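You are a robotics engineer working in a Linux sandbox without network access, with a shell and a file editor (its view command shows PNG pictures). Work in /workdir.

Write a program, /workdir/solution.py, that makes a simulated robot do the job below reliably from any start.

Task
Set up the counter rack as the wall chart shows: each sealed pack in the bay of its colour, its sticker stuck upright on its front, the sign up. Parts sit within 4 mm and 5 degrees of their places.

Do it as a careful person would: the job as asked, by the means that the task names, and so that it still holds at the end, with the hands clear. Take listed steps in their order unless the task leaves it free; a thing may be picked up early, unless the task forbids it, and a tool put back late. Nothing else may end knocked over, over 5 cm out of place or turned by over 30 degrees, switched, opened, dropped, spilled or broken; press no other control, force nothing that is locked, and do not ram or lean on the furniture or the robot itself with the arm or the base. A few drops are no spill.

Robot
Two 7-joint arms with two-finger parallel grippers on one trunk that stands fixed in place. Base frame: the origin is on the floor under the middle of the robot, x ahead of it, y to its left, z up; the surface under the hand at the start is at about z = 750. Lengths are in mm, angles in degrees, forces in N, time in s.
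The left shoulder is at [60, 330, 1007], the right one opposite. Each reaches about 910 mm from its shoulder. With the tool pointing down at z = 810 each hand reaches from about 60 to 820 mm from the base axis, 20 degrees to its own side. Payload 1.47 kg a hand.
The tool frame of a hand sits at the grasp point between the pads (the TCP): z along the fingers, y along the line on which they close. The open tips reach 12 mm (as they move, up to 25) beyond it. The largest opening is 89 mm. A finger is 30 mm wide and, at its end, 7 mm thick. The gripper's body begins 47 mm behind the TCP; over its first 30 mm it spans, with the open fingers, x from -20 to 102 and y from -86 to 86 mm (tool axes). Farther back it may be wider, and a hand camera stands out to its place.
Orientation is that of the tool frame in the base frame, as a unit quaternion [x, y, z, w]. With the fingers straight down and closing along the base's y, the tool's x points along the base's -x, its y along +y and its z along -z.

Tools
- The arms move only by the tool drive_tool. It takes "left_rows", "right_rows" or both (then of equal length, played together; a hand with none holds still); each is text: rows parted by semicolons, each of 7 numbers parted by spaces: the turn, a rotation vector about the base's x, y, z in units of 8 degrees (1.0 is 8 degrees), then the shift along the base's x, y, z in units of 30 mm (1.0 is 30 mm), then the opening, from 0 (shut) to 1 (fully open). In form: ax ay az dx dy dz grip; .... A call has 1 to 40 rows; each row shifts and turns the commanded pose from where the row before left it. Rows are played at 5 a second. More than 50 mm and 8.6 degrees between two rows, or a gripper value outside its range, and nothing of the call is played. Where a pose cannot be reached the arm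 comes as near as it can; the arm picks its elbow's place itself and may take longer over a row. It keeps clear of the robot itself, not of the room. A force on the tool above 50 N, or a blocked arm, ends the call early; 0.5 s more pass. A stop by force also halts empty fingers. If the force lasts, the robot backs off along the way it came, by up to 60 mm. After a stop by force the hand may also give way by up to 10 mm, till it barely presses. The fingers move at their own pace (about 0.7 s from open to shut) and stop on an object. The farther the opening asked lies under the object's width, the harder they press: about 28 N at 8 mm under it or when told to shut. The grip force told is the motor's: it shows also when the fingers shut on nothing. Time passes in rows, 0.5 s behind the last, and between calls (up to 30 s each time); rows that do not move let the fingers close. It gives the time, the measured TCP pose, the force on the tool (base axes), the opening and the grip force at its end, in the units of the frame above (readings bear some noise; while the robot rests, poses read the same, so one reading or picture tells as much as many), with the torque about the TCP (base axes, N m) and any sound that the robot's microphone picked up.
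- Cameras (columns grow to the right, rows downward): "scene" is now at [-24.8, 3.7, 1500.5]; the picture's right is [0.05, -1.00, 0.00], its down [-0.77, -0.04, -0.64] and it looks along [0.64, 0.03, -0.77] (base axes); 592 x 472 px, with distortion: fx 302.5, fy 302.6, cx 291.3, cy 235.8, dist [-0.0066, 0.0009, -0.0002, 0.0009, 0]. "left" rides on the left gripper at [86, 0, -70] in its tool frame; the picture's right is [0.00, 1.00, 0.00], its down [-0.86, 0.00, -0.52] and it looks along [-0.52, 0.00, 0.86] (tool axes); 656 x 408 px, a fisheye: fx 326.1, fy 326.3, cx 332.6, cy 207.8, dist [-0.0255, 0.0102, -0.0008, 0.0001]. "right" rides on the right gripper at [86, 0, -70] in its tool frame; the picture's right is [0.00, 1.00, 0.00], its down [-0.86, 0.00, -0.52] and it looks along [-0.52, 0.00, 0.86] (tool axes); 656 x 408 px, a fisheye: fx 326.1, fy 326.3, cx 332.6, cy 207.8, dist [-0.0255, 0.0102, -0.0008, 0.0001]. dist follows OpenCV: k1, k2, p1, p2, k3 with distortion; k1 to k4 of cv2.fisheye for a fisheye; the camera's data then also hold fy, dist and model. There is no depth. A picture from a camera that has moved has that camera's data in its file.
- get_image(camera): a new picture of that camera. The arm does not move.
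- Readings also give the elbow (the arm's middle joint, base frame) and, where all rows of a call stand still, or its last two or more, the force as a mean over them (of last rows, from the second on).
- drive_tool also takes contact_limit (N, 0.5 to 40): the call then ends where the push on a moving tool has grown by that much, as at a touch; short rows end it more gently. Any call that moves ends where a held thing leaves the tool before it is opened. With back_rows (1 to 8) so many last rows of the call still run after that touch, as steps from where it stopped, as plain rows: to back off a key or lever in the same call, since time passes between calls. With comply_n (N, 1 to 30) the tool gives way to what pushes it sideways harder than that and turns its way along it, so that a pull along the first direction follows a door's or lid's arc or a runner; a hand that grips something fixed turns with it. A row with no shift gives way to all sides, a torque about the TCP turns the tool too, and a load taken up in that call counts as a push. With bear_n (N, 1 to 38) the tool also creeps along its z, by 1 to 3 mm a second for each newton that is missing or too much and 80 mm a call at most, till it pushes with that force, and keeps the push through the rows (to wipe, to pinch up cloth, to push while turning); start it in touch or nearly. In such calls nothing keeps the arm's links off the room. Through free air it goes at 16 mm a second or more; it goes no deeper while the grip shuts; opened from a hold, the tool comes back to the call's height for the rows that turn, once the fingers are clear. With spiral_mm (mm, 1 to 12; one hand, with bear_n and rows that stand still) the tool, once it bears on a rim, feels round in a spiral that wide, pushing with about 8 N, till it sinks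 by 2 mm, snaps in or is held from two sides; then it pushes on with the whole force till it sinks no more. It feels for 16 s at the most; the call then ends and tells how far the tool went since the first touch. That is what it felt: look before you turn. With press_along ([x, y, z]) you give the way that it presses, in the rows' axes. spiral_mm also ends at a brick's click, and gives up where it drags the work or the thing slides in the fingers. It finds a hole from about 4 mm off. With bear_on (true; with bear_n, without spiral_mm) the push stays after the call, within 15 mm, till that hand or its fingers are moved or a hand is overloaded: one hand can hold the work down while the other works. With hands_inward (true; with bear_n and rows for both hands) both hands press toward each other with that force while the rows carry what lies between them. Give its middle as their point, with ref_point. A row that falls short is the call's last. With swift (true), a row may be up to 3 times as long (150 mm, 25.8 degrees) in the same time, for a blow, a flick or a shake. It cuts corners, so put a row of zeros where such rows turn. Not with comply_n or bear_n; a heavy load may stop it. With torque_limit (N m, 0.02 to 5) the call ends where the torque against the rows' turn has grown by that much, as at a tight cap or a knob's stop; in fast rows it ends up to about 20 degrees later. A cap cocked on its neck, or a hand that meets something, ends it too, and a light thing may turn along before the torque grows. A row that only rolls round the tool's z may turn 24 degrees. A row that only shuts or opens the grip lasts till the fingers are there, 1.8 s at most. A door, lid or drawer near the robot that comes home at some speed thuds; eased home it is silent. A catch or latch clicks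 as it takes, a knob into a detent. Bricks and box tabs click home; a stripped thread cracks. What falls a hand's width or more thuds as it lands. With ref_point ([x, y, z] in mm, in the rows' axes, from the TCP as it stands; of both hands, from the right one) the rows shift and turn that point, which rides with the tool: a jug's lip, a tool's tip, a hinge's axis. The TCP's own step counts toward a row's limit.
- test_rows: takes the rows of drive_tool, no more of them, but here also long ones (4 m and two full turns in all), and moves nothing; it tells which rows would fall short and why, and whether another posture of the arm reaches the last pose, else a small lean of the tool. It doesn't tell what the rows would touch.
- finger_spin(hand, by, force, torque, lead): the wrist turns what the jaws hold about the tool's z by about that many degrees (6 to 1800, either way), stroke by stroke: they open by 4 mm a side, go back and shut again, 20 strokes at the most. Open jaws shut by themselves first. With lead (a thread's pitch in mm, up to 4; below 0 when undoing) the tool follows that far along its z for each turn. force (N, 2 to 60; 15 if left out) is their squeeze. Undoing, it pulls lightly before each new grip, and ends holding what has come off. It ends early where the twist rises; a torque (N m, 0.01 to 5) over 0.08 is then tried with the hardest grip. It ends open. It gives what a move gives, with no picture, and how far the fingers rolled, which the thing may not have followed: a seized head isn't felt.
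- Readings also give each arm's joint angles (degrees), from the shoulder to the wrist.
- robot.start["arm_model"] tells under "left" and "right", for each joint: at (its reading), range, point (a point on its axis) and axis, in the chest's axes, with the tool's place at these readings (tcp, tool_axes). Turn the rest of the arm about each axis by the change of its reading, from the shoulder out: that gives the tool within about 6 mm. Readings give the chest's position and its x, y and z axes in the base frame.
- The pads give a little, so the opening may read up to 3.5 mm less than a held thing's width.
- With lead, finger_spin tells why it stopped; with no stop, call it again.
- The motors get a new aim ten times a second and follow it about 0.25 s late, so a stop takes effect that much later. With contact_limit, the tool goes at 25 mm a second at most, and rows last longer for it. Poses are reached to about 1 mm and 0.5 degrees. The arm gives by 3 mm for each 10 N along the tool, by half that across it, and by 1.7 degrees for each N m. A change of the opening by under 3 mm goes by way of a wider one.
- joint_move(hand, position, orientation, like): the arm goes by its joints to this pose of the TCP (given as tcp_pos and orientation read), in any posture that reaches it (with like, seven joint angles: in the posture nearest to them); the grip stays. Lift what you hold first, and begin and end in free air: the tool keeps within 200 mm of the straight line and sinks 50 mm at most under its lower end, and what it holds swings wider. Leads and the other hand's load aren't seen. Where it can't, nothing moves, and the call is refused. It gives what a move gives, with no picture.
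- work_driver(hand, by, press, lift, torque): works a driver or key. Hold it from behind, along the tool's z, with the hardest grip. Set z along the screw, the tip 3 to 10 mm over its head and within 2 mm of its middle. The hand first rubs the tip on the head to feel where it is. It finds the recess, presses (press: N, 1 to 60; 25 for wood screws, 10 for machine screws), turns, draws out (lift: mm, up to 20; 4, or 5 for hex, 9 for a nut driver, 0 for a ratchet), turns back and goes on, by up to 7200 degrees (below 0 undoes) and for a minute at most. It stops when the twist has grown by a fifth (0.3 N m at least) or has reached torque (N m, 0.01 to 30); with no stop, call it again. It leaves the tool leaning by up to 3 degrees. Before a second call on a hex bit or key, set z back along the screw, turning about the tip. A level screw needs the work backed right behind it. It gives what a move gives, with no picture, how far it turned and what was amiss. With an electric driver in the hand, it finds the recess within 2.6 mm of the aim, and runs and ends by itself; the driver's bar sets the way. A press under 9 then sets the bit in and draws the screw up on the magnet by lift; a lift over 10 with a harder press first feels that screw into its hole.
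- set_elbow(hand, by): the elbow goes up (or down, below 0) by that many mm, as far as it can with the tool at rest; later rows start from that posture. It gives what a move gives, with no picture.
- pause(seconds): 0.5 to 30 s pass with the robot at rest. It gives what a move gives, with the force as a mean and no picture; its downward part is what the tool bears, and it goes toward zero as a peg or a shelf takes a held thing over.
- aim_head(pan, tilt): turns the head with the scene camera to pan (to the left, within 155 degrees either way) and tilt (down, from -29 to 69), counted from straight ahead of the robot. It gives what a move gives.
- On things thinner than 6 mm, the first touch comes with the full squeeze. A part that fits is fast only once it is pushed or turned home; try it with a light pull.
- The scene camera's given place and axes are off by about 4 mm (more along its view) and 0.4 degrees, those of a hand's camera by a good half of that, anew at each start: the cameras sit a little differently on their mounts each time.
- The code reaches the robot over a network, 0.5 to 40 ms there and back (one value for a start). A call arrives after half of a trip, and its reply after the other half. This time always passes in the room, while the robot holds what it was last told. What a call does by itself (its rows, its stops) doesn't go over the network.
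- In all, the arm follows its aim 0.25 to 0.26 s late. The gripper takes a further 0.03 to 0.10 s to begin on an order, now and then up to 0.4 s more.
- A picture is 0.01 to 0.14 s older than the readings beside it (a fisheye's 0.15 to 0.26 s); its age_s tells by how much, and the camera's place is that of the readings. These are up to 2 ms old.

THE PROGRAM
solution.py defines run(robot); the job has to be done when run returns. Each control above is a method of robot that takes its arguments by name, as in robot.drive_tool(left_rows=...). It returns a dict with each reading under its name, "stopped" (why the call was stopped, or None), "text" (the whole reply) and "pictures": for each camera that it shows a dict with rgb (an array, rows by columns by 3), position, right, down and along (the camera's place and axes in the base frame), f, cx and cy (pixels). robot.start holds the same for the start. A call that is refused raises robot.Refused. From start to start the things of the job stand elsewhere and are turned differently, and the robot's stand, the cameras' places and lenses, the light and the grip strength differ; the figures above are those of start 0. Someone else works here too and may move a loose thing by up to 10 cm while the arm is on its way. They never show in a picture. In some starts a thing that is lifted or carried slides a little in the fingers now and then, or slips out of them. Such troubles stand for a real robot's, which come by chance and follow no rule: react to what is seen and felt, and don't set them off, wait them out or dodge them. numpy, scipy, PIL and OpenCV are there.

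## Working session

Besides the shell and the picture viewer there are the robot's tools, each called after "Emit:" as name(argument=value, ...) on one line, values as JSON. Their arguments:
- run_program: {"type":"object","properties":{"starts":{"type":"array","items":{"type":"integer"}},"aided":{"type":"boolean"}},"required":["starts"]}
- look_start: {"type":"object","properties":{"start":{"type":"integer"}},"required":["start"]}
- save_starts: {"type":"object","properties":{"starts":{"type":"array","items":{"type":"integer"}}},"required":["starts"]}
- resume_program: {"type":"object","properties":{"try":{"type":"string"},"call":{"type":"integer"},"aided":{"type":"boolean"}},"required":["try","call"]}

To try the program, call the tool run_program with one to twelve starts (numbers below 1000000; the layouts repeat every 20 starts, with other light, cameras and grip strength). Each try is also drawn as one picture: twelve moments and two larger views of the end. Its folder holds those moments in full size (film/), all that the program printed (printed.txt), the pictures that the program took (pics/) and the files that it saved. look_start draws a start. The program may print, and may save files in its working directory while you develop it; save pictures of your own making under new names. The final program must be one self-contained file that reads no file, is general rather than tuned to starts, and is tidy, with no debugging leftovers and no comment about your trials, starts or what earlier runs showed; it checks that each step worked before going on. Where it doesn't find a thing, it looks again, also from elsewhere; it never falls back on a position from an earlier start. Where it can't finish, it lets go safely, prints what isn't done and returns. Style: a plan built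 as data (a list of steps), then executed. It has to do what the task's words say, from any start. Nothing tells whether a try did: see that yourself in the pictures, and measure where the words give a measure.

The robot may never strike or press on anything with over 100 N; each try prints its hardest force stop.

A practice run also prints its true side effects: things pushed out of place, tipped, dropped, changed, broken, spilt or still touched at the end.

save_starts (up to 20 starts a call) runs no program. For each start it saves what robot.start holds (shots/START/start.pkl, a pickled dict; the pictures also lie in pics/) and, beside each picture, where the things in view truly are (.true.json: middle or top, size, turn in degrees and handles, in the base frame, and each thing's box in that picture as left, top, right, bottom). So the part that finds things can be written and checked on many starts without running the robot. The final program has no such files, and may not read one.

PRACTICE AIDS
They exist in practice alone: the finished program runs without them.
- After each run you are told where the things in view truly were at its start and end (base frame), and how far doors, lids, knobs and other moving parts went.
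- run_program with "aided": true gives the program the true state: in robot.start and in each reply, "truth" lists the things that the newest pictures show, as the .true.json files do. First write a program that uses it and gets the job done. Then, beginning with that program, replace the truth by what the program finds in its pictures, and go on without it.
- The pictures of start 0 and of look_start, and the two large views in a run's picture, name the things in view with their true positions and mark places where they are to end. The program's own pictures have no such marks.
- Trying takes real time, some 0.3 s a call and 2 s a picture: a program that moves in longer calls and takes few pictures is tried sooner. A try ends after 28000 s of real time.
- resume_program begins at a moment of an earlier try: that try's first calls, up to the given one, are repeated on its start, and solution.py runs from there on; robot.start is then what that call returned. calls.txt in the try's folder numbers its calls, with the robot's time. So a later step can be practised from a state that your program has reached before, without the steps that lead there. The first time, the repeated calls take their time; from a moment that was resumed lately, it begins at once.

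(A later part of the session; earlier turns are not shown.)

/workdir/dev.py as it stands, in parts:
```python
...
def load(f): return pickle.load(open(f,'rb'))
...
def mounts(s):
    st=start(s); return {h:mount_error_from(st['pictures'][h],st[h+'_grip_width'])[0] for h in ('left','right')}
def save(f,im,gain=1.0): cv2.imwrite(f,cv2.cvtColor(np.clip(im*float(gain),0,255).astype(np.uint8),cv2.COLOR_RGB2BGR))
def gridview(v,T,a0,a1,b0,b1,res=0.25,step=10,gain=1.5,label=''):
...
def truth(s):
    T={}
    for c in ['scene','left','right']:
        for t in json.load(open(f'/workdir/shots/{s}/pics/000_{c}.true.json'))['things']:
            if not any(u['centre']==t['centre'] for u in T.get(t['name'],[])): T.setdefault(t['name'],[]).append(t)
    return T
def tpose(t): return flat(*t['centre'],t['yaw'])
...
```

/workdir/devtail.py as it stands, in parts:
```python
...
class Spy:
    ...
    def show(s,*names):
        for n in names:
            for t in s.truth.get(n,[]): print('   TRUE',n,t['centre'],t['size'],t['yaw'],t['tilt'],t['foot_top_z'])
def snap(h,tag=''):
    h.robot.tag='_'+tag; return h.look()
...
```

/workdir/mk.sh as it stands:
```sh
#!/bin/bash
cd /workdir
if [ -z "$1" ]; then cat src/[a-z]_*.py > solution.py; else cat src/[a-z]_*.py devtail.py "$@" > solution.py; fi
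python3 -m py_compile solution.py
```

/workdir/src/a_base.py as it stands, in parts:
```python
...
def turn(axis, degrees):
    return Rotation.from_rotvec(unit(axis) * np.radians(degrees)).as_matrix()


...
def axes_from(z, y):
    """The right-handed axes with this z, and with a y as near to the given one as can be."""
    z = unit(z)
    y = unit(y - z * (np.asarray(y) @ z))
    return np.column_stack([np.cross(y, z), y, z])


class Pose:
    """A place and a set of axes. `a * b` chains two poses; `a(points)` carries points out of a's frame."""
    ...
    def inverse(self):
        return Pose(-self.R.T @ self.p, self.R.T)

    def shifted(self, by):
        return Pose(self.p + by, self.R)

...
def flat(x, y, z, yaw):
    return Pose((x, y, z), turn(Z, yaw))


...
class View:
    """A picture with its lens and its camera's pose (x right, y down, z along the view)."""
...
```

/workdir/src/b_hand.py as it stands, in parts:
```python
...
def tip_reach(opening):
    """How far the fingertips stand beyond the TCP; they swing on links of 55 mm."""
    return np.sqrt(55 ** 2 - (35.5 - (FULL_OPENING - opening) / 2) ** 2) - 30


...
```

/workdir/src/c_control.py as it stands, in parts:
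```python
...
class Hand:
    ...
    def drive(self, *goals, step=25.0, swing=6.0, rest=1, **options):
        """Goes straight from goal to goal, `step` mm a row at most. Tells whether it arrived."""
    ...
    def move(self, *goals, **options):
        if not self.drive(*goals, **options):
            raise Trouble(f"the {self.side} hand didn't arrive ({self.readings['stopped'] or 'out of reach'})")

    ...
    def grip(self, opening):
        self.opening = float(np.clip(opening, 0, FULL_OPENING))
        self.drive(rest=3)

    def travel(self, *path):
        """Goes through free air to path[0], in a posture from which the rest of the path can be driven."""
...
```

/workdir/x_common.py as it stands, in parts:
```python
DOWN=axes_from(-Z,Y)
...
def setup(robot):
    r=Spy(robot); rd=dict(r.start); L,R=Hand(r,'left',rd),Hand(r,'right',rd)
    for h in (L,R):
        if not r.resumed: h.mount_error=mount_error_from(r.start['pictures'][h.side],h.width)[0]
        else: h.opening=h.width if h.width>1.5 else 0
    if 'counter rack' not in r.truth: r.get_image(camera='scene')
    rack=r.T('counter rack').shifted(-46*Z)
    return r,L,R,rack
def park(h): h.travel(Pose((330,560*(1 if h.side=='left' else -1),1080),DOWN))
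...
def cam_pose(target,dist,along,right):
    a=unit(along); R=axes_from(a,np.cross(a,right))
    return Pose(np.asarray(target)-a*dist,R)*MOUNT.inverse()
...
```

View /workdir/start0/pics/000_scene.png

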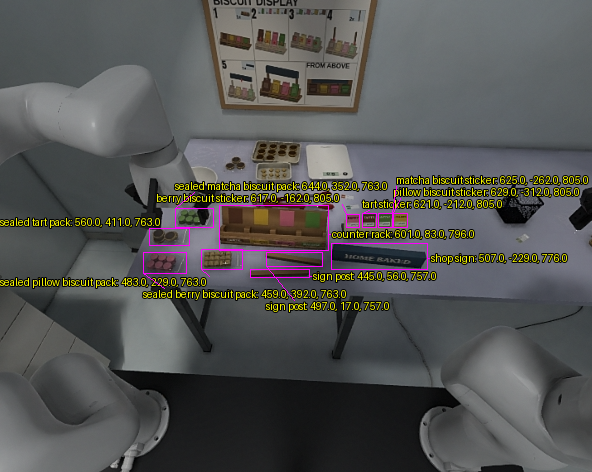

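```bash
cd /workdir && ./py - <<'E'
exec(open('dev.py').read())
for s in range(20):
    T=truth(s)
    rk=T['counter rack'][0]; R=tpose(rk).shifted(-46*Z)
    print(s,'rack',np.round(rk['centre'][:2]),round(rk['yaw']),end=' | ')
    for n in T:
        if 'post' in n or 'sign' in n:
            for t in T[n]: print(n,np.round(t['centre']),'rel',np.round(R.inverse()(t['centre'])[:2]),round(t['yaw']),round(t['tilt']),end=' | ')
    print()
print(T.keys())
print([T[n] for n in T if 'post' in n or 'sign' in n])
E
ls runs; cat mont.py crop.py
```

```text
0 rack [601.  83.] -91 | sign post [445.  56. 757.] rel [  30. -156.] -131 90 | sign post [497.  17. 757.] rel [  68. -103.] -143 90 | shop sign [ 507. -229.  776.] rel [314. -89.] -94 0 | 
1 rack [515.  51.] -87 | sign post [369.  18. 757.] rel [  25. -148.] -132 90 | sign post [409.  81. 757.] rel [ -36. -104.] -135 90 | shop sign [ 374. -226.  776.] rel [ 269. -155.] -85 0 | 
2 rack [576. 125.] -88 | sign post [385. 109. 757.] rel [   9. -191.] -142 90 | sign post [476. 121. 757.] rel [   1. -100.] -134 90 | shop sign [ 423. -123.  776.] rel [ 243. -162.] -104 0 | 
3 rack [534.  38.] -89 | sign post [344. -41. 757.] rel [  76. -191.] -116 90 | sign post [414. -13. 757.] rel [  49. -121.] -122 90 | shop sign [ 389. -290.  776.] rel [ 325. -151.] -97 0 | 
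4 rack [676.  18.] -89 | sign post [504.  12. 757.] rel [   3. -172.] -120 90 | sign post [566.  14. 757.] rel [   2. -110.] -130 90 | shop sign [ 627. -302.  776.] rel [319. -55.] -89 0 | 
5 rack [574. -42.] -93 | sign post [398. -51. 757.] rel [  18. -175.] -119 90 | sign post [468. -49. 757.] rel [  13. -105.] -125 90 | shop sign [ 435. -297.  776.] rel [ 262. -125.] -95 0 | 
6 rack [671. -26.] -93 | sign post [492. -83. 757.] rel [  66. -176.] -134 90 | sign post [564. -42. 757.] rel [  22. -106.] -133 90 | shop sign [ 515. -322.  776.] rel [ 304. -140.] -99 0 | 
7 rack [628. -66.] -92 | sign post [ 458. -147.  757.] rel [  87. -167.] -132 90 | sign post [517. -62. 757.] rel [  -0. -111.] -123 90 | shop sign [ 539. -393.  776.] rel [330. -78.] -84 0 | 
8 rack [613. -59.] -80 | sign post [430. -39. 757.] rel [ -51. -177.] -114 90 | sign post [477. -18. 757.] rel [ -64. -127.] -116 90 | shop sign [ 452. -318.  776.] rel [ 227. -204.] -81 0 | 
9 rack [565.  -1.] -82 | sign post [386. -19. 757.] rel [  -7. -180.] -139 90 | sign post [430. -40. 757.] rel [  20. -139.] -113 90 | shop sign [ 439. -293.  776.] rel [ 272. -165.] -90 0 | 
10 rack [632.  70.] -88 | sign post [454.  29. 757.] rel [  35. -179.] -145 90 | sign post [518.   8. 757.] rel [  58. -116.] -129 90 | shop sign [ 512. -239.  776.] rel [ 305. -131.] -69 0 | 
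11 rack [510.  74.] -97 | sign post [341.  71. 757.] rel [  24. -167.] -142 90 | sign post [395.  67. 757.] rel [  21. -113.] -138 90 | shop sign [ 358. -174.  776.] rel [ 265. -121.] -81 0 | 
12 rack [688. -26.] -90 | sign post [520. -40. 757.] rel [  14. -168.] -135 90 | sign post [580. -44. 757.] rel [  18. -108.] -121 90 | shop sign [ 535. -274.  776.] rel [ 248. -153.] -109 0 | 
13 rack [571.  -8.] -86 | sign post [400. -87. 757.] rel [  67. -176.] -129 90 | sign post [466. -63. 757.] rel [  48. -109.] -123 90 | shop sign [ 466. -331.  776.] rel [ 315. -127.] -89 0 | 
14 rack [527. -38.] -93 | sign post [343. -26. 757.] rel [  -2. -184.] -128 90 | sign post [428. -34. 757.] rel [  1. -99.] -125 90 | shop sign [ 378. -326.  776.] rel [ 295. -134.] 107 0 | 
15 rack [668. -33.] -88 | sign post [486. -88. 757.] rel [  49. -184.] -122 90 | sign post [547. -80. 757.] rel [  43. -123.] -120 90 | shop sign [ 608. -356.  776.] rel [321. -71.] -99 0 | 
16 rack [601. -17.] -92 | sign post [448. -36. 757.] rel [  24. -152.] -120 90 | sign post [506. -45. 757.] rel [ 31. -94.] -123 90 | shop sign [ 447. -271.  776.] rel [ 259. -145.] -85 0 | 
17 rack [522.  -2.] -85 | sign post [359.  19. 757.] rel [ -35. -161.] -131 90 | sign post [421. -39. 757.] rel [  28. -104.] -113 90 | shop sign [ 388. -279.  776.] rel [ 264. -158.] -93 0 | 
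18 rack [677.  69.] -90 | sign post [496.  72. 757.] rel [  -3. -181.] -116 90 | sign post [547.  60. 757.] rel [   9. -130.] -125 90 | shop sign [ 543. -177.  776.] rel [ 246. -134.] -73 0 | 
19 rack [578.  -3.] -90 | sign post [414. -16. 757.] rel [  13. -164.] -117 90 | sign post [462. -27. 757.] rel [  24. -116.] -121 90 | shop sign [ 439. -272.  776.] rel [ 269. -139.] -75 0 | 
dict_keys(['counter rack', 'sealed tart pack', 'tart sticker', 'sealed pillow biscuit pack', 'pillow biscuit sticker', 'sealed berry biscuit pack', 'berry biscuit sticker', 'sealed matcha biscuit pack', 'matcha biscuit sticker', 'sign post', 'shop sign', 'weighing bowl', 'sticker stand', 'tongs'])
[[{'name': 'sign post', 'centre': [414.0, -16.0, 757.0], 'size': [14.0, 14.0, 170.0], 'yaw': -117.0, 'tilt': 90, 'foot_top_z': [750.0, 764.0], 'box': [261, 257, 318, 265]}, {'name': 'sign post', 'centre': [462.0, -27.0, 757.0], 'size': [14.0, 14.0, 170.0], 'yaw': -121.0, 'tilt': 90, 'foot_top_z': [750.0, 764.0], 'box': [265, 242, 320, 252]}], [{'name': 'shop sign', 'centre': [439.0, -272.0, 776.0], 'size': [263.0, 23.0, 52.0], 'yaw': -75.0, 'tilt': 0, 'foot_top_z': [750.0, 802.0], 'box': [330, 230, 417, 267]}]]
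002_start1
003_start1
004_start2
005_start19
006_start2
007_start2
008_start2
009_start2
010_start2
011_start2
012_start2
013_start2
014_start2
015_start2
016_start2
import sys,cv2,numpy as np,pickle
from vis import *
def mont(out,fs,cols=2,sc=1.4,gain=1.5,flip=True):
    ims=[]
    for f in fs:
        im=load(f)[0]['rgb'] if f.endswith('pkl') else cv2.imread(f)[...,::-1]
        if flip and im.shape[0]==408: im=im[::-1,::-1]
        im=cv2.resize(np.ascontiguousarray(im),(int(656*sc),int(408*sc)),interpolation=cv2.INTER_CUBIC)
        im=(255*np.clip((im/255.)*gain,0,1)**0.85).astype(np.uint8)
        cv2.putText(im,f.split('/')[-1],(5,20),0,0.6,(255,255,0),2); ims.append(im)
    while len(ims)%cols: ims.append(ims[0]*0)
    save(out,np.vstack([np.hstack(ims[i:i+cols]) for i in range(0,len(ims),cols)]))
if __name__=='__main__':
    import argparse
    a=argparse.ArgumentParser(); a.add_argument('out'); a.add_argument('dir'); a.add_argument('f',nargs='+'); a.add_argument('-c',type=int,default=2); a.add_argument('-s',type=float,default=1.4); a.add_argument('-g',type=float,default=1.4)
    a=a.parse_args()
    mont(a.out,[a.dir+'/'+f+('' if '.' in f else '.pkl') for f in a.f],a.c,a.s,a.g)
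import sys; exec(open('/workdir/dev.py').read())
out,D,x0,y0,w,h,k,cols=sys.argv[1:9]; x0,y0,w,h,cols=int(x0),int(y0),int(w),int(h),int(cols); k=float(k); ims=[]
for n in sys.argv[9:]:
    f=sorted(glob.glob(f'{D}/*{n}*.pkl'))[0]; im=load(f)[0]['rgb']
    if im.shape[0]==408: im=im[::-1,::-1]
    im=cv2.resize(np.ascontiguousarray(im[y0:y0+h,x0:x0+w]),None,fx=k,fy=k,interpolation=cv2.INTER_CUBIC)
    im=(255*np.clip(im/255*1.5,0,1)**0.7).astype(np.uint8); cv2.putText(im,os.path.basename(f)[:-4],(4,14),0,0.5,(255,255,0),1); ims.append(im)
save(out,tile(ims,cols))
```

```bash
cd /workdir && tail -5 runs/016_start2/calls.txt; ls runs/016_start2 | head -60; ls runs/004_start2; ls runs/005_start19
```

```text
234 314.2 s drive_tool
235 316.1 s drive_tool
236 317.2 s pause
237 317.2 s get_image
238 318.8 s drive_tool
002.pkl
008_berrypinch.pkl
012_berryheld.pkl
018_berryL0.pkl
021_berrylaid.pkl
026_berrynear.pkl
028_berrynear.pkl
031_berrypress.pkl
033_berrypress.pkl
036_berryopen.pkl
039_berryback1.pkl
042_berryback2.pkl
044_berryback2.pkl
053_berrydone.pkl
060_pillowpinch.pkl
064_pillowheld.pkl
070_pillowL0.pkl
073_pillowlaid.pkl
078_pillownear.pkl
080_pillownear.pkl
083_pillowpress.pkl
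085_pillowpress.pkl
088_pillowopen.pkl
091_pillowback1.pkl
094_pillowback2.pkl
096_pillowback2.pkl
105_pillowdone.pkl
112_tartpinch.pkl
116_tartheld.pkl
122_tartL0.pkl
125_tartlaid.pkl
130_tartnear.pkl
132_tartnear.pkl
135_tartpress.pkl
137_tartpress.pkl
140_tartopen.pkl
143_tartback1.pkl
146_tartback2.pkl
148_tartback2.pkl
157_tartdone.pkl
calls.txt
film
film.png
pics
printed.txt
solution.py
calls.txt
film
film.png
g0.pkl
g1.pkl
p0.pkl
p1.pkl
p2.pkl
pics
printed.txt
q0.pkl
r0.pkl
r1.pkl
r2.pkl
r3.pkl
r4.pkl
r5.pkl
s0.pkl
s1.pkl
s2.pkl
s3.pkl
solution.py
calls.txt
f1.pkl
f17.pkl
f73.pkl
film
film.png
h0.pkl
h1.pkl
h17.pkl
h2.pkl
h73.pkl
pics
printed.txt
r0.pkl
r2.pkl
r3.pkl
r4.pkl
r5.pkl
r7.pkl
r8.pkl
r9.pkl
solution.py
```

```bash
cd /workdir && cat > x11.py <<'E'
def run(robot):
    r,L,R,rack=setup(robot); r.verbose=True
    r.get_image(camera='scene'); r.show('sign post','shop sign','counter rack')
    L.opening=R.opening=89
    park(R)
    P=[r.T('sign post',i) for i in (0,1)]; mid=(P[0].p+P[1].p)/2
    L.travel(cam_pose(mid,260,-Z,Y)); snap(L,'posts0')
    for i,p in enumerate(P):
        L.travel(cam_pose(p.p+(0,70,0),130,(0.3,-0.2,-1),Y)); snap(L,'post%dl'%i)
        L.travel(cam_pose(p.p+(0,-70,0),130,(0.3,0.2,-1),Y)); snap(L,'post%dr'%i)
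    s=rack((-120,46,42))
    L.travel(cam_pose(s,220,(0.0,0,-1),Y)); snap(L,'sockl')
    park(L)
    S=r.T('shop sign')
    R.travel(cam_pose(S.p,280,(0.3,0,-1),Y)); snap(R,'sign0')
    R.travel(cam_pose(S.p,280,(1,0,-1),Y)); snap(R,'sign1')
    R.travel(cam_pose(S.p,280,(0,0,-1),Y)); snap(R,'sign2')
    park(R)
E
./mk.sh x_common.py x11.py
```

```text
(no output)
```

Emit:
resume_program(try="016_start2", call=238, aided=true)

```text
start 2: the program crashed; ended at 347 s after 15 calls; force stops 1, the hardest at 50 N; side effects: show rack is still touched; picture: runs/017_start2/film.png
truly, at the start (base frame, mm): counter rack middle [576.0, 125.0, 796.0], turned -88.0 degrees; sealed tart pack middle [516.0, 441.0, 763.0], turned -179.0 degrees; tart sticker middle [563.0, -195.0, 805.0], turned -97.0 degrees; sealed pillow biscuit pack middle [454.0, 294.0, 763.0], turned -180.0 degrees; pillow biscuit sticker middle [551.0, -294.0, 805.0], turned -97.0 degrees; sealed berry biscuit pack middle [424.0, 449.0, 763.0], turned 171.0 degrees; berry biscuit sticker middle [569.0, -145.0, 805.0], turned -97.0 degrees; sealed matcha biscuit pack middle [598.0, 403.0, 763.0], turned 178.0 degrees; matcha biscuit sticker middle [557.0, -244.0, 805.0], turned -97.0 degrees; sign post middle [385.0, 109.0, 757.0], turned -142.0 degrees; sign post middle [476.0, 121.0, 757.0], turned -134.0 degrees; shop sign middle [423.0, -123.0, 776.0], turned -104.0 degrees; sticker stand middle [560.0, -220.0, 780.0], turned -97.0 degrees; mix label middle [685.0, -130.0, 750.0], turned -78.0 degrees; tart label middle [735.0, -115.0, 750.0], turned -98.0 degrees; tongs middle [700.0, 75.0, 765.0], turned -84.0 degrees
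truly, at the end (base frame, mm): counter rack middle [585.0, 291.0, 796.0], turned -83.0 degrees; sealed tart pack middle [567.0, 411.0, 824.0], turned -83.0 degrees; sealed pillow biscuit pack middle [577.0, 329.0, 824.0], turned -83.0 degrees; pillow biscuit sticker middle [566.0, 326.0, 831.0], turned -83.0 degrees; sealed berry biscuit pack middle [480.0, 294.0, 764.0], turned -168.0 degrees; berry biscuit sticker middle [480.0, 294.0, 750.0], turned -168.0 degrees; matcha biscuit sticker middle [557.0, -244.0, 805.0], turned -97.0 degrees; sign post middle [385.0, 109.0, 757.0], turned -142.0 degrees; sign post middle [521.0, 155.0, 757.0], turned 176.0 degrees; shop sign middle [423.0, -123.0, 776.0], turned -104.0 degrees; tongs middle [700.0, 75.0, 765.0], turned -84.0 degrees; mix label middle [685.0, -130.0, 750.0], turned -78.0 degrees; backing paper middle [685.0, -130.0, 750.0], turned -78.0 degrees; pillow biscuit middle [834.0, 170.0, 759.0], turned 32.0 degrees; pillow biscuit dish middle [835.0, 160.0, 764.0], turned -85.0 degrees; pillow biscuit middle [832.0, 196.0, 759.0], turned -42.0 degrees
truly, parts that move: kitchen scale tare button slides from 0 (shut) to 2 (open) mm: -0 at the start, -0 to -0 on the way, -0 at the end
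   TRUE sign post [385.0, 109.0, 757.0] [14.0, 14.0, 170.0] -142.0 90 [750.0, 764.0]
   TRUE sign post [476.0, 121.0, 757.0] [14.0, 14.0, 170.0] -134.0 90 [750.0, 764.0]
   TRUE shop sign [423.0, -123.0, 776.0] [263.0, 23.0, 52.0] -104.0 0 [750.0, 802.0]
   TRUE counter rack [576.0, 125.0, 796.0] [328.0, 118.0, 92.0] -88.0 0 [750.0, 842.0]
  #2 joint r [329.9, -560.0, 1079.7] F [0.4, 0.0, 0.6] T [0.01, 0.04, 0.0] w 8.1 0.0  [-42 -24   1 122   1  82 139]
  #3 joint l [467.6, 115.1, 912.5] F [0.3, 0.2, 0.0] T [-0.01, -0.02, 0.03] w 0.0 22.7  [  -5   29   33   93   -1   91 -151]
  #6 joint l [412.9, 184.2, 791.6] F [0.0, -0.2, -0.7] T [-0.02, -0.02, 0.01] w 0.0 22.5  [ 130  -24 -114  136  -12   46 -159]
  #9 joint l [412.9, 34.1, 792.2] F [0.3, 0.1, -0.1] T [-0.04, 0.02, 0.04] w 0.0 22.8  [  44   26   -5  112    5   60 -140]
  #12 joint l [502.1, 194.4, 791.0] F [-4.2, -2.1, 1.3] T [-0.05, 0.14, -0.01] w 0.0 22.3  [ 50  30 -41 115  36  61 163]
  #15 joint l [499.8, 139.9, 784.1] F [-0.2, -0.2, 0.9] T [0.04, -0.03, 0.02] w 0.0 22.5 stopped (left hand): the force on the tool passed its limit  [ 43  31 -25 108  21  62  43]
Traceback (most recent call last):
  File "solution.py", line 524, in run
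    L.travel(cam_pose(p.p+(0,-70,0),130,(0.3,0.2,-1),Y)); snap(L,'post%dr'%i)
    ~~~~~~~~^^^^^^^^^^^^^^^^^^^^^^^^^^^^^^^^^^^^^^^^^^^^
  File "solution.py", line 419, in travel
    raise Trouble(f"the {self.side} hand didn't arrive ({reply['stopped']})")
<run_path>.Trouble: the left hand didn't arrive (stopped (left hand): the force on the tool passed its limit at 50 N (the readings are from after the stop); the commanded pose is now the measured one)
```

```bash
cd /workdir && ls runs/017_start2/*.pkl && ./py mont.py tmp/a.png runs/017_start2 005_posts0 008_post0l 011_post0r 014_post1l -c 2 -s 1.4
```

```text
runs/017_start2/001.pkl
runs/017_start2/005_posts0.pkl
runs/017_start2/008_post0l.pkl
runs/017_start2/011_post0r.pkl
runs/017_start2/014_post1l.pkl
```

View /workdir/tmp/a.png

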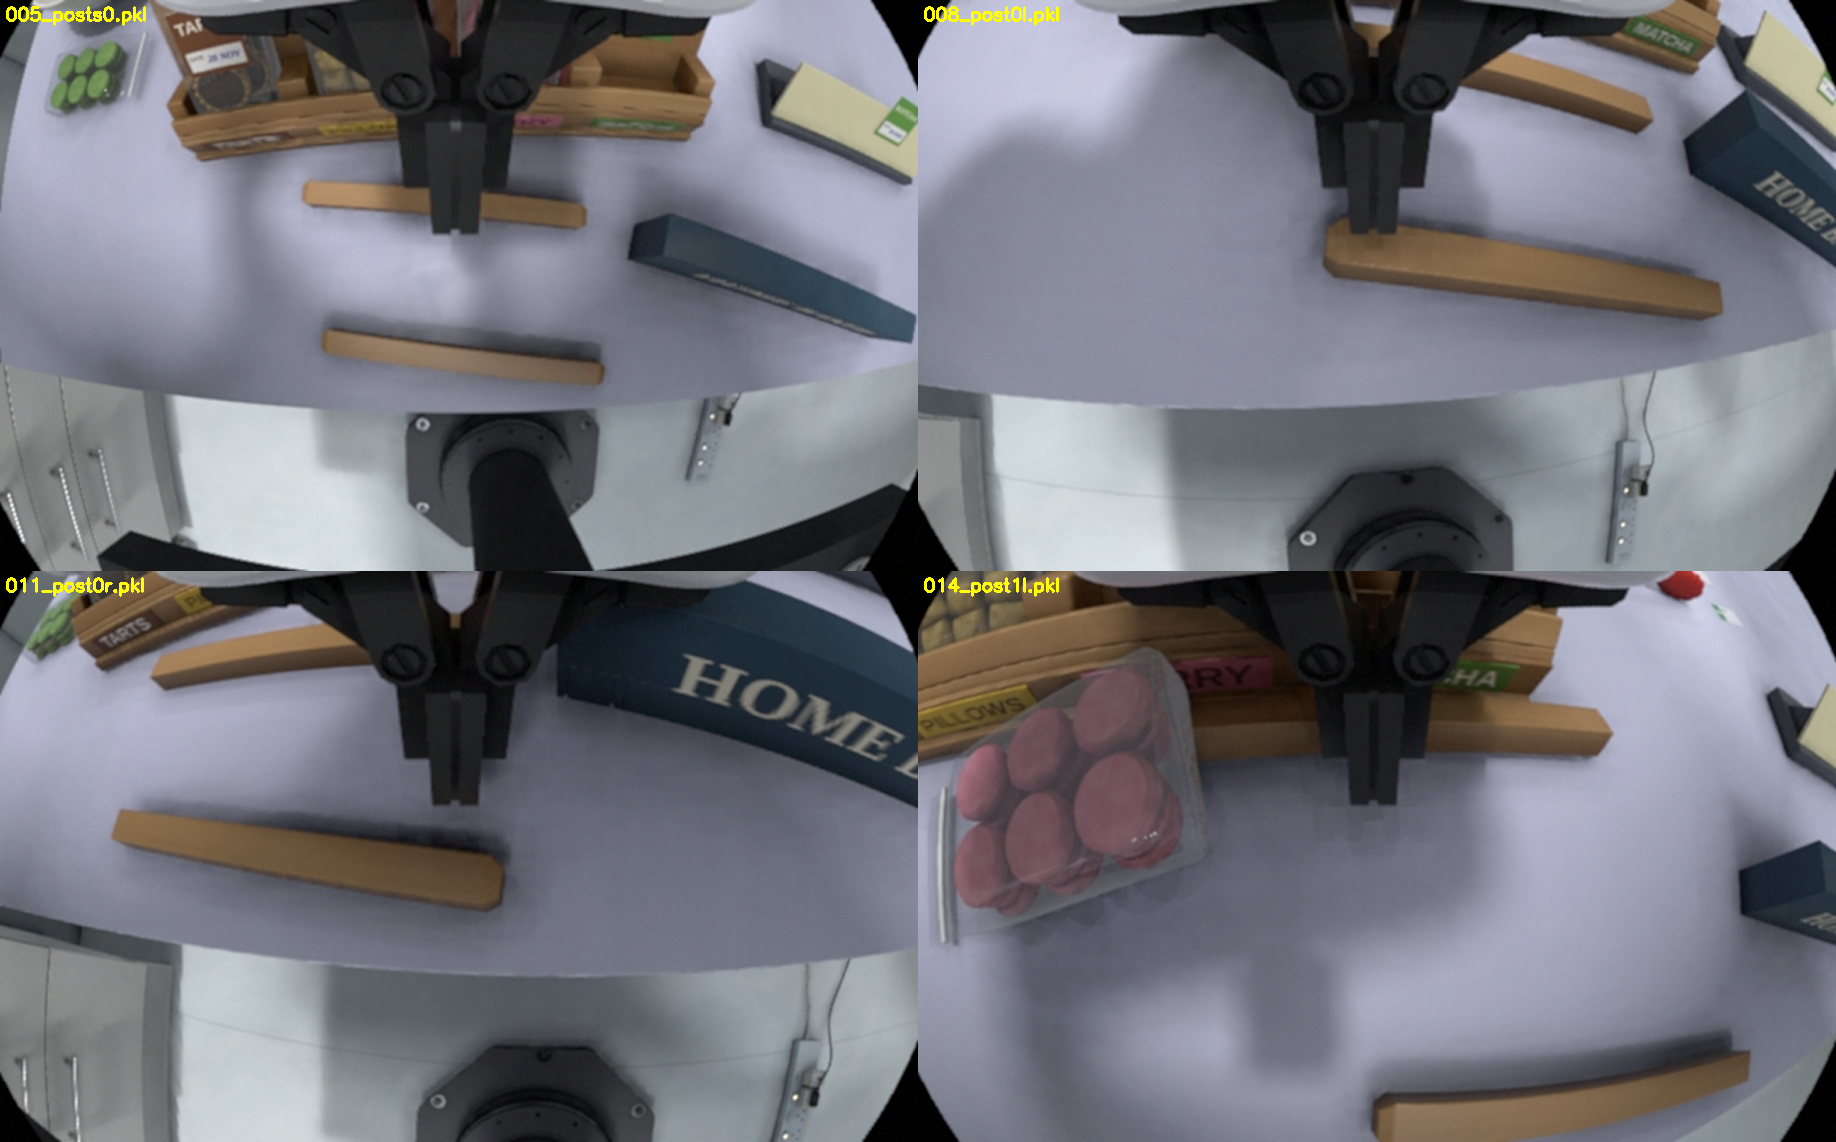

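```bash
cd /workdir && ./py - <<'E'
exec(open('dev.py').read())
M=mounts(2)
ims=[]
for f,c,z in (('005_posts0',(430,115),764),('008_post0l',(385,109),764),('011_post0r',(385,109),764)):
    v=View(load(f'runs/017_start2/{f}.pkl')[0],M['left'])
    if f.startswith('005'): ims.append(gridview(v,flat(*c,z,-90),-110,110,-75,75,0.25,10,1.5))
    else: ims.append(gridview(v,flat(*c,z,-90),-110,110,-35,35,0.25,10,1.5))
save('tmp/a.png',np.vstack(ims))
E
```

```text
(no output)
```

View /workdir/tmp/a.png

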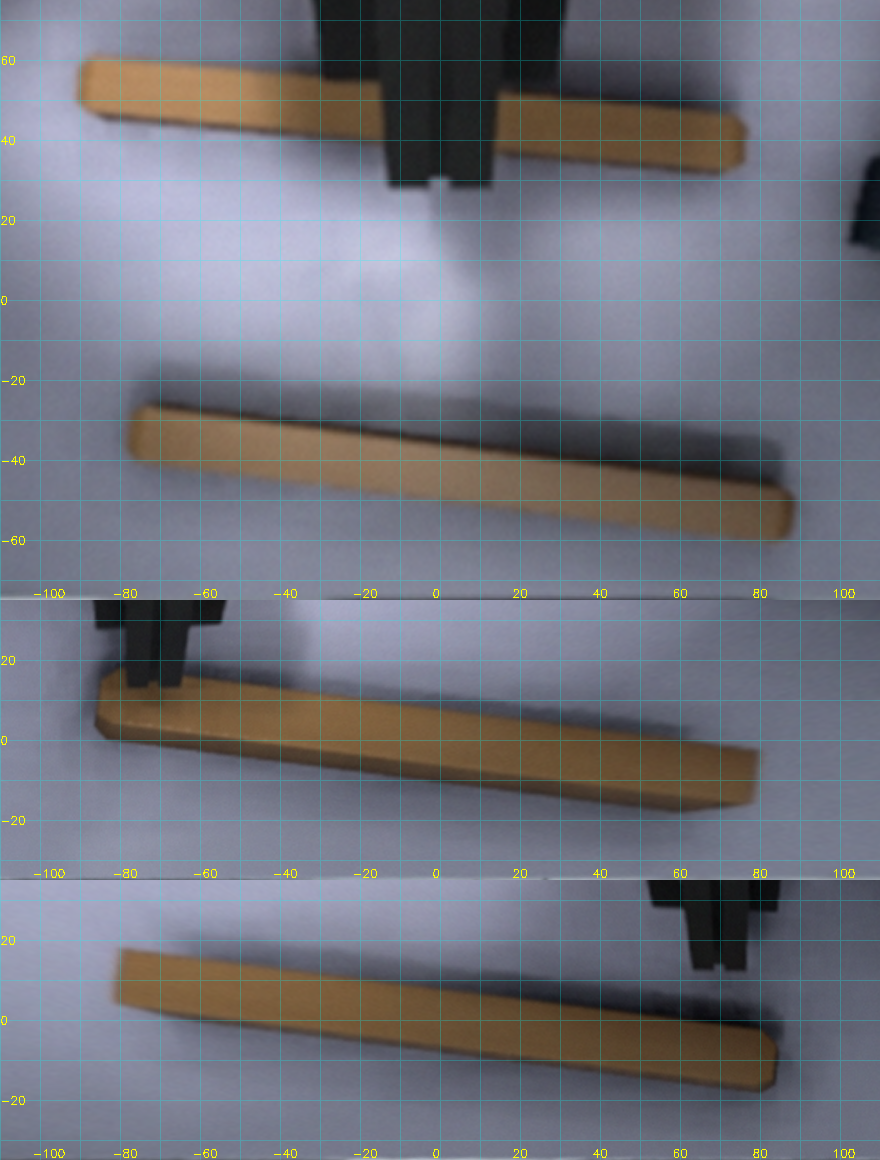

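```bash
cd /workdir && cat >> x_common.py <<'E'
def transit(h,*path,height=1060):
    up=lambda p:p.shifted(max(0,height-p.p[2])*Z)
    if h.aim.p[2]<height-2: h.move(up(h.aim),step=40)
    h.travel(up(path[0]),*path)
    if path[0].p[2]<height-2: h.move(path[0],step=40)
def post_grasp(th=45,d=35):
    s,c=np.sin(np.radians(th)),np.cos(np.radians(th)); z=np.array([0,c,-s])
    return Pose(np.array([0,7-(15*s+2),85-d])-tip_reach(14)*z,axes_from(z,-X))
def lying(c,yaw):
    return Pose(c,axes_from(turn(Z,yaw)@X,-Z))
E
cat > x11.py <<'E'
def do_post(r,h,o,rack,Q,u,tag):
    G=post_grasp(); g=Q*G; h.opening=30
    transit(h,g.shifted(60*Z),g); h.grip(30); snap(h,tag+'a')
    h.move(g.shifted(20*Z)); h.move(g,step=6,contact_limit=5); h.grip(0); h.move(g.shifted(60*Z),step=15); snap(h,tag+'b'); r.show('sign post')
    at=lambda z:rack*Pose((u,46,z+85))*G
    transit(h,at(140),at(10),height=1130); snap(h,tag+'c'); r.show('sign post')
    h.move(at(55)); snap(h,tag+'d'); r.show('sign post')
    h.drive(at(5),step=4,contact_limit=5); print('depth',(rack.inverse()*h.pose*G.inverse()).p-85*Z); snap(h,tag+'e'); r.show('sign post')
    h.grip(30); h.move(h.aim*Pose(-50*Z),step=12); snap(h,tag+'f'); r.show('sign post','counter rack')
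    for i in range(len(r.truth['sign post'])): print(rack.inverse()(r.T('sign post',i).p))
    transit(h,Pose((330,560*(1 if h.side=='left' else -1),1080),DOWN))
def run(robot):
    r,L,R,rack=setup(robot); r.verbose=True
    r.get_image(camera='scene'); r.show('sign post','shop sign','counter rack')
    transit(R,Pose((330,-560,1080),DOWN))
    do_post(r,L,R,rack,lying((385,109,757),83),-120,'p0')
    do_post(r,L,R,rack,lying((476,121,757),84.8),120,'p1')
    r.get_image(camera='scene')
    S=r.T('shop sign'); R.grip(60)
    transit(R,Pose(S.p+(0,0,200),DOWN)); snap(R,'sign0')
    g=S*Pose((0,0,26-22+tip_reach(23)),axes_from(-Z,-Y))
    print(g.R)
    R.grip(40)
    transit(R,g.shifted(60*Z),g); snap(R,'sign1')
    R.move(g,step=8,contact_limit=5); R.grip(0); R.move(g.shifted(60*Z),step=15); snap(R,'sign2'); r.show('shop sign')
    R.move(g.shifted(300*Z))
E
./mk.sh x_common.py x11.py
```

```text
(no output)
```

Emit:
resume_program(try="016_start2", call=238, aided=true)

```text
start 2: the program crashed; ended at 377 s after 39 calls; force stops 0; side effects: show tarts is still touched; picture: runs/018_start2/film.png
truly, at the start (base frame, mm): counter rack middle [576.0, 125.0, 796.0], turned -88.0 degrees; sealed tart pack middle [516.0, 441.0, 763.0], turned -179.0 degrees; tart sticker middle [563.0, -195.0, 805.0], turned -97.0 degrees; sealed pillow biscuit pack middle [454.0, 294.0, 763.0], turned -180.0 degrees; pillow biscuit sticker middle [551.0, -294.0, 805.0], turned -97.0 degrees; sealed berry biscuit pack middle [424.0, 449.0, 763.0], turned 171.0 degrees; berry biscuit sticker middle [569.0, -145.0, 805.0], turned -97.0 degrees; sealed matcha biscuit pack middle [598.0, 403.0, 763.0], turned 178.0 degrees; matcha biscuit sticker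 middle [557.0, -244.0, 805.0], turned -97.0 degrees; sign post middle [385.0, 109.0, 757.0], turned -142.0 degrees; sign post middle [476.0, 121.0, 757.0], turned -134.0 degrees; shop sign middle [423.0, -123.0, 776.0], turned -104.0 degrees; sticker stand middle [560.0, -220.0, 780.0], turned -97.0 degrees; mix label middle [685.0, -130.0, 750.0], turned -78.0 degrees; tart label middle [735.0, -115.0, 750.0], turned -98.0 degrees; tongs middle [700.0, 75.0, 765.0], turned -84.0 degrees
truly, at the end (base frame, mm): counter rack middle [576.0, 125.0, 796.0], turned -88.0 degrees; sealed tart pack middle [568.0, 246.0, 824.0], turned -88.0 degrees; tart sticker middle [557.0, 243.0, 831.0], turned -88.0 degrees; sealed pillow biscuit pack middle [571.0, 165.0, 824.0], turned -88.0 degrees; pillow biscuit sticker middle [560.0, 163.0, 831.0], turned -88.0 degrees; sealed berry biscuit pack middle [574.0, 85.0, 824.0], turned -88.0 degrees; berry biscuit sticker middle [563.0, 85.0, 831.0], turned -88.0 degrees; sealed matcha biscuit pack middle [598.0, 403.0, 763.0], turned 178.0 degrees; matcha biscuit sticker middle [557.0, -244.0, 805.0], turned -97.0 degrees; sign post middle [616.0, 247.0, 847.0], turned 2.0 degrees; sign post middle [476.0, 121.0, 757.0], turned -134.0 degrees; shop sign middle [423.0, -123.0, 776.0], turned -104.0 degrees; tongs middle [700.0, 75.0, 765.0], turned -84.0 degrees; pillow biscuit middle [808.0, 195.0, 759.0], turned 30.0 degrees; weighing bowl middle [720.0, 420.0, 784.0], turned -90.0 degrees; pillow biscuit middle [813.0, 145.0, 759.0], turned -27.0 degrees
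 14 (left hand): the force on the tool changed 
depth [-120.    47.1   11.4]
   TRUE sign post [618.0, 247.0, 847.0] [14.0, 14.0, 170.0] 2.0 179 [762.0, 932.0]
   TRUE sign post [476.0, 121.0, 757.0] [14.0, 14.0, 170.0] -134.0 90 [750.0, 764.0]
  #27 drive l [595.4, 245.8, 914.0] F [0.2, -0.1, -0.2] T [-0.04, -0.02, -0.01] w 29.9 0.1  
  #28 drive l [559.6, 246.3, 949.0] F [0.2, -0.3, 0.8] T [0.04, 0.02, 0.01] w 29.9 0.0  
   TRUE sign post [616.0, 247.0, 847.0] [14.0, 14.0, 170.0] 2.0 180 [762.0, 932.0]
   TRUE sign post [476.0, 121.0, 757.0] [14.0, 14.0, 170.0] -134.0 90 [750.0, 764.0]
   TRUE counter rack [576.0, 125.0, 796.0] [328.0, 118.0, 92.0] -88.0 0 [750.0, 842.0]
[-120.5   44.2   97. ]
[   0.5 -100.1    7. ]
  #31 drive l [558.2, 245.1, 1060.6] F [0.5, -0.2, 0.6] T [-0.02, 0.0, 0.0] w 29.9 0.0  
  #32 joint l [330.4, 559.9, 1079.7] F [0.0, 0.9, -0.6] T [0.01, -0.01, 0.03] w 29.9 0.1  [-43 -24   2 122   1  82 139]
  #33 joint l [482.5, 188.5, 1060.2] F [0.1, 0.8, -0.1] T [0.01, -0.02, 0.02] w 29.9 0.1  [  -6   -7    2  118   46   81 -111]
  #34 drive l [481.7, 190.1, 838.2] F [0.9, -0.1, 0.1] T [-0.02, -0.01, 0.02] w 29.9 0.0  
  #35 drive l [482.0, 190.1, 839.0] F [-0.6, 0.2, -0.6] T [0.02, -0.01, -0.01] w 29.9 0.1  
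  #38 drive l [482.4, 190.3, 800.8] F [-0.1, 0.1, 0.0] T [0.05, 0.05, 0.01] w 29.9 0.0  
  #39 drive l [482.7, 188.7, 791.6] F [0.2, 0.3, 0.9] T [-0.02, -0.01, -0.01] w 29.9 0.1 stopped in row 4 (left hand): the force on the tool changed  
Traceback (most recent call last):
  File "solution.py", line 541, in run
    do_post(r,L,R,rack,lying((476,121,757),84.8),120,'p1')
    ~~~~~~~^^^^^^^^^^^^^^^^^^^^^^^^^^^^^^^^^^^^^^^^^^^^^^^
  File "solution.py", line 528, in do_post
    h.move(g.shifted(20*Z)); h.move(g,step=6,contact_limit=5); h.grip(0); h.move(g.shifted(60*Z),step=15); snap(h,tag+'b'); r.show('sign post')
                             ~~~~~~^^^^^^^^^^^^^^^^^^^^^^^^^^
  File "solution.py", line 393, in move
    raise Trouble(f"the {self.side} hand didn't arrive ({self.readings['stopped'] or 'out of reach'})")
<run_path>.Trouble: the left hand didn't arrive (stopped in row 4 (left hand): the force on the tool changed by as much as was asked; the commanded pose now lies on the row's line, as far along as the tool got)
```

```bash
cd /workdir; head -45 runs/018_start2/printed.txt; ls runs/018_start2/*.pkl; ./py mont.py tmp/a.png runs/018_start2 $(cd runs/018_start2; ls *_p0[a-f].pkl | sed 's/.pkl//') -c 2 -s 1.3
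```

```text
   TRUE sign post [385.0, 109.0, 757.0] [14.0, 14.0, 170.0] -142.0 90 [750.0, 764.0]
   TRUE sign post [476.0, 121.0, 757.0] [14.0, 14.0, 170.0] -134.0 90 [750.0, 764.0]
   TRUE shop sign [423.0, -123.0, 776.0] [263.0, 23.0, 52.0] -104.0 0 [750.0, 802.0]
   TRUE counter rack [576.0, 125.0, 796.0] [328.0, 118.0, 92.0] -88.0 0 [750.0, 842.0]
  #2 drive r [449.1, -351.5, 1059.5] F [0.5, -0.7, -0.9] T [-0.02, -0.02, 0.0] w 8.1 0.0  
  #3 joint r [329.4, -560.8, 1080.0] F [0.2, -0.2, -0.2] T [0.0, 0.03, 0.02] w 8.1 0.1  [-42 -24   1 122   1  82 139]
  #4 drive l [477.4, 353.3, 1062.0] F [0.2, -0.6, 0.0] T [-0.01, 0.02, -0.01] w 30.4 0.1  
  #5 joint l [393.5, 176.5, 1060.1] F [-0.1, -0.5, -0.8] T [0.01, 0.0, 0.0] w 30.4 0.2  [   5  -23   -6  133   43   80 -109]
  #6 drive l [393.7, 175.2, 842.6] F [-0.4, 0.7, -0.1] T [-0.01, -0.02, 0.01] w 30.4 0.1  
  #7 drive l [393.7, 175.2, 842.8] F [-0.2, -0.6, -0.4] T [-0.01, 0.0, -0.01] w 30.4 0.1  
  #10 drive l [394.0, 174.1, 801.3] F [-0.1, 0.2, -0.1] T [-0.02, 0.01, -0.02] w 30.4 0.0  
  #11 drive l [393.7, 175.5, 780.5] F [-0.2, 0.5, -0.2] T [0.02, -0.05, -0.01] w 30.4 0.1  
  #12 drive l [393.7, 175.5, 780.4] F [-0.2, -0.1, 0.2] T [-0.02, 0.0, 0.04] w 13.8 27.3  
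  #13 drive l [392.5, 175.8, 840.6] F [-0.8, -0.1, -1.2] T [0.0, -0.04, 0.01] w 13.8 27.9  
   TRUE sign post [384.0, 109.0, 817.0] [14.0, 14.0, 170.0] 134.0 90 [810.0, 824.0]
   TRUE sign post [476.0, 121.0, 757.0] [14.0, 14.0, 170.0] -134.0 90 [750.0, 764.0]
  #16 drive l [394.3, 179.5, 1131.9] F [0.2, -0.4, -0.7] T [0.01, 0.01, 0.03] w 13.8 28.0  
  #17 joint l [594.2, 246.1, 1129.8] F [0.1, -0.8, 0.4] T [-0.02, 0.03, -0.04] w 13.8 28.0  [   3  -16    7  127  -16   26 -156]
  #18 drive l [596.2, 247.2, 1042.6] F [-0.7, -0.5, 0.2] T [-0.02, 0.03, -0.01] w 13.8 28.2  
   TRUE sign post [620.0, 248.0, 976.0] [14.0, 14.0, 170.0] 2.0 180 [891.0, 1061.0]
   TRUE sign post [476.0, 121.0, 757.0] [14.0, 14.0, 170.0] -134.0 90 [750.0, 764.0]
  #21 drive l [596.6, 245.7, 958.3] F [1.0, -0.2, -0.1] T [0.01, 0.03, 0.03] w 13.8 28.1  
   TRUE sign post [620.0, 247.0, 891.0] [14.0, 14.0, 170.0] 2.0 180 [806.0, 976.0]
   TRUE sign post [476.0, 121.0, 757.0] [14.0, 14.0, 170.0] -134.0 90 [750.0, 764.0]
  #24 drive l [595.4, 245.7, 914.0] F [0.5, -0.3, 0.1] T [-0.03, 0.04, 0.01] w 13.8 28.4 stopped in row 14 (left hand): the force on the tool changed 
depth [-120.    47.1   11.4]
   TRUE sign post [618.0, 247.0, 847.0] [14.0, 14.0, 170.0] 2.0 179 [762.0, 932.0]
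   TRUE sign post [476.0, 121.0, 757.0] [14.0, 14.0, 170.0] -134.0 90 [750.0, 764.0]
  #27 drive l [595.4, 245.8, 914.0] F [0.2, -0.1, -0.2] T [-0.04, -0.02, -0.01] w 29.9 0.1  
  #28 drive l [559.6, 246.3, 949.0] F [0.2, -0.3, 0.8] T [0.04, 0.02, 0.01] w 29.9 0.0  
   TRUE sign post [616.0, 247.0, 847.0] [14.0, 14.0, 170.0] 2.0 180 [762.0, 932.0]
   TRUE sign post [476.0, 121.0, 757.0] [14.0, 14.0, 170.0] -134.0 90 [750.0, 764.0]
   TRUE counter rack [576.0, 125.0, 796.0] [328.0, 118.0, 92.0] -88.0 0 [750.0, 842.0]
[-120.5   44.2   97. ]
[   0.5 -100.1    7. ]
  #31 drive l [558.2, 245.1, 1060.6] F [0.5, -0.2, 0.6] T [-0.02, 0.0, 0.0] w 29.9 0.0  
  #32 joint l [330.4, 559.9, 1079.7] F [0.0, 0.9, -0.6] T [0.01, -0.01, 0.03] w 29.9 0.1  [-43 -24   2 122   1  82 139]
  #33 joint l [482.5, 188.5, 1060.2] F [0.1, 0.8, -0.1] T [0.01, -0.02, 0.02] w 29.9 0.1  [  -6   -7    2  118   46   81 -111]
  #34 drive l [481.7, 190.1, 838.2] F [0.9, -0.1, 0.1] T [-0.02, -0.01, 0.02] w 29.9 0.0  
  #35 drive l [482.0, 190.1, 839.0] F [-0.6, 0.2, -0.6] T [0.02, -0.01, -0.01] w 29.9 0.1  
  #38 drive l [482.4, 190.3, 800.8] F [-0.1, 0.1, 0.0] T [0.05, 0.05, 0.01] w 29.9 0.0  
  #39 drive l [482.7, 188.7, 791.6] F [0.2, 0.3, 0.9] T [-0.02, -0.01, -0.01] w 29.9 0.1 stopped in row 4 (left hand): the force on the tool changed  
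Traceback (most recent call last):
runs/018_start2/001.pkl
runs/018_start2/009_p0a.pkl
runs/018_start2/015_p0b.pkl
runs/018_start2/020_p0c.pkl
runs/018_start2/023_p0d.pkl
runs/018_start2/026_p0e.pkl
runs/018_start2/030_p0f.pkl
runs/018_start2/037_p1a.pkl
```

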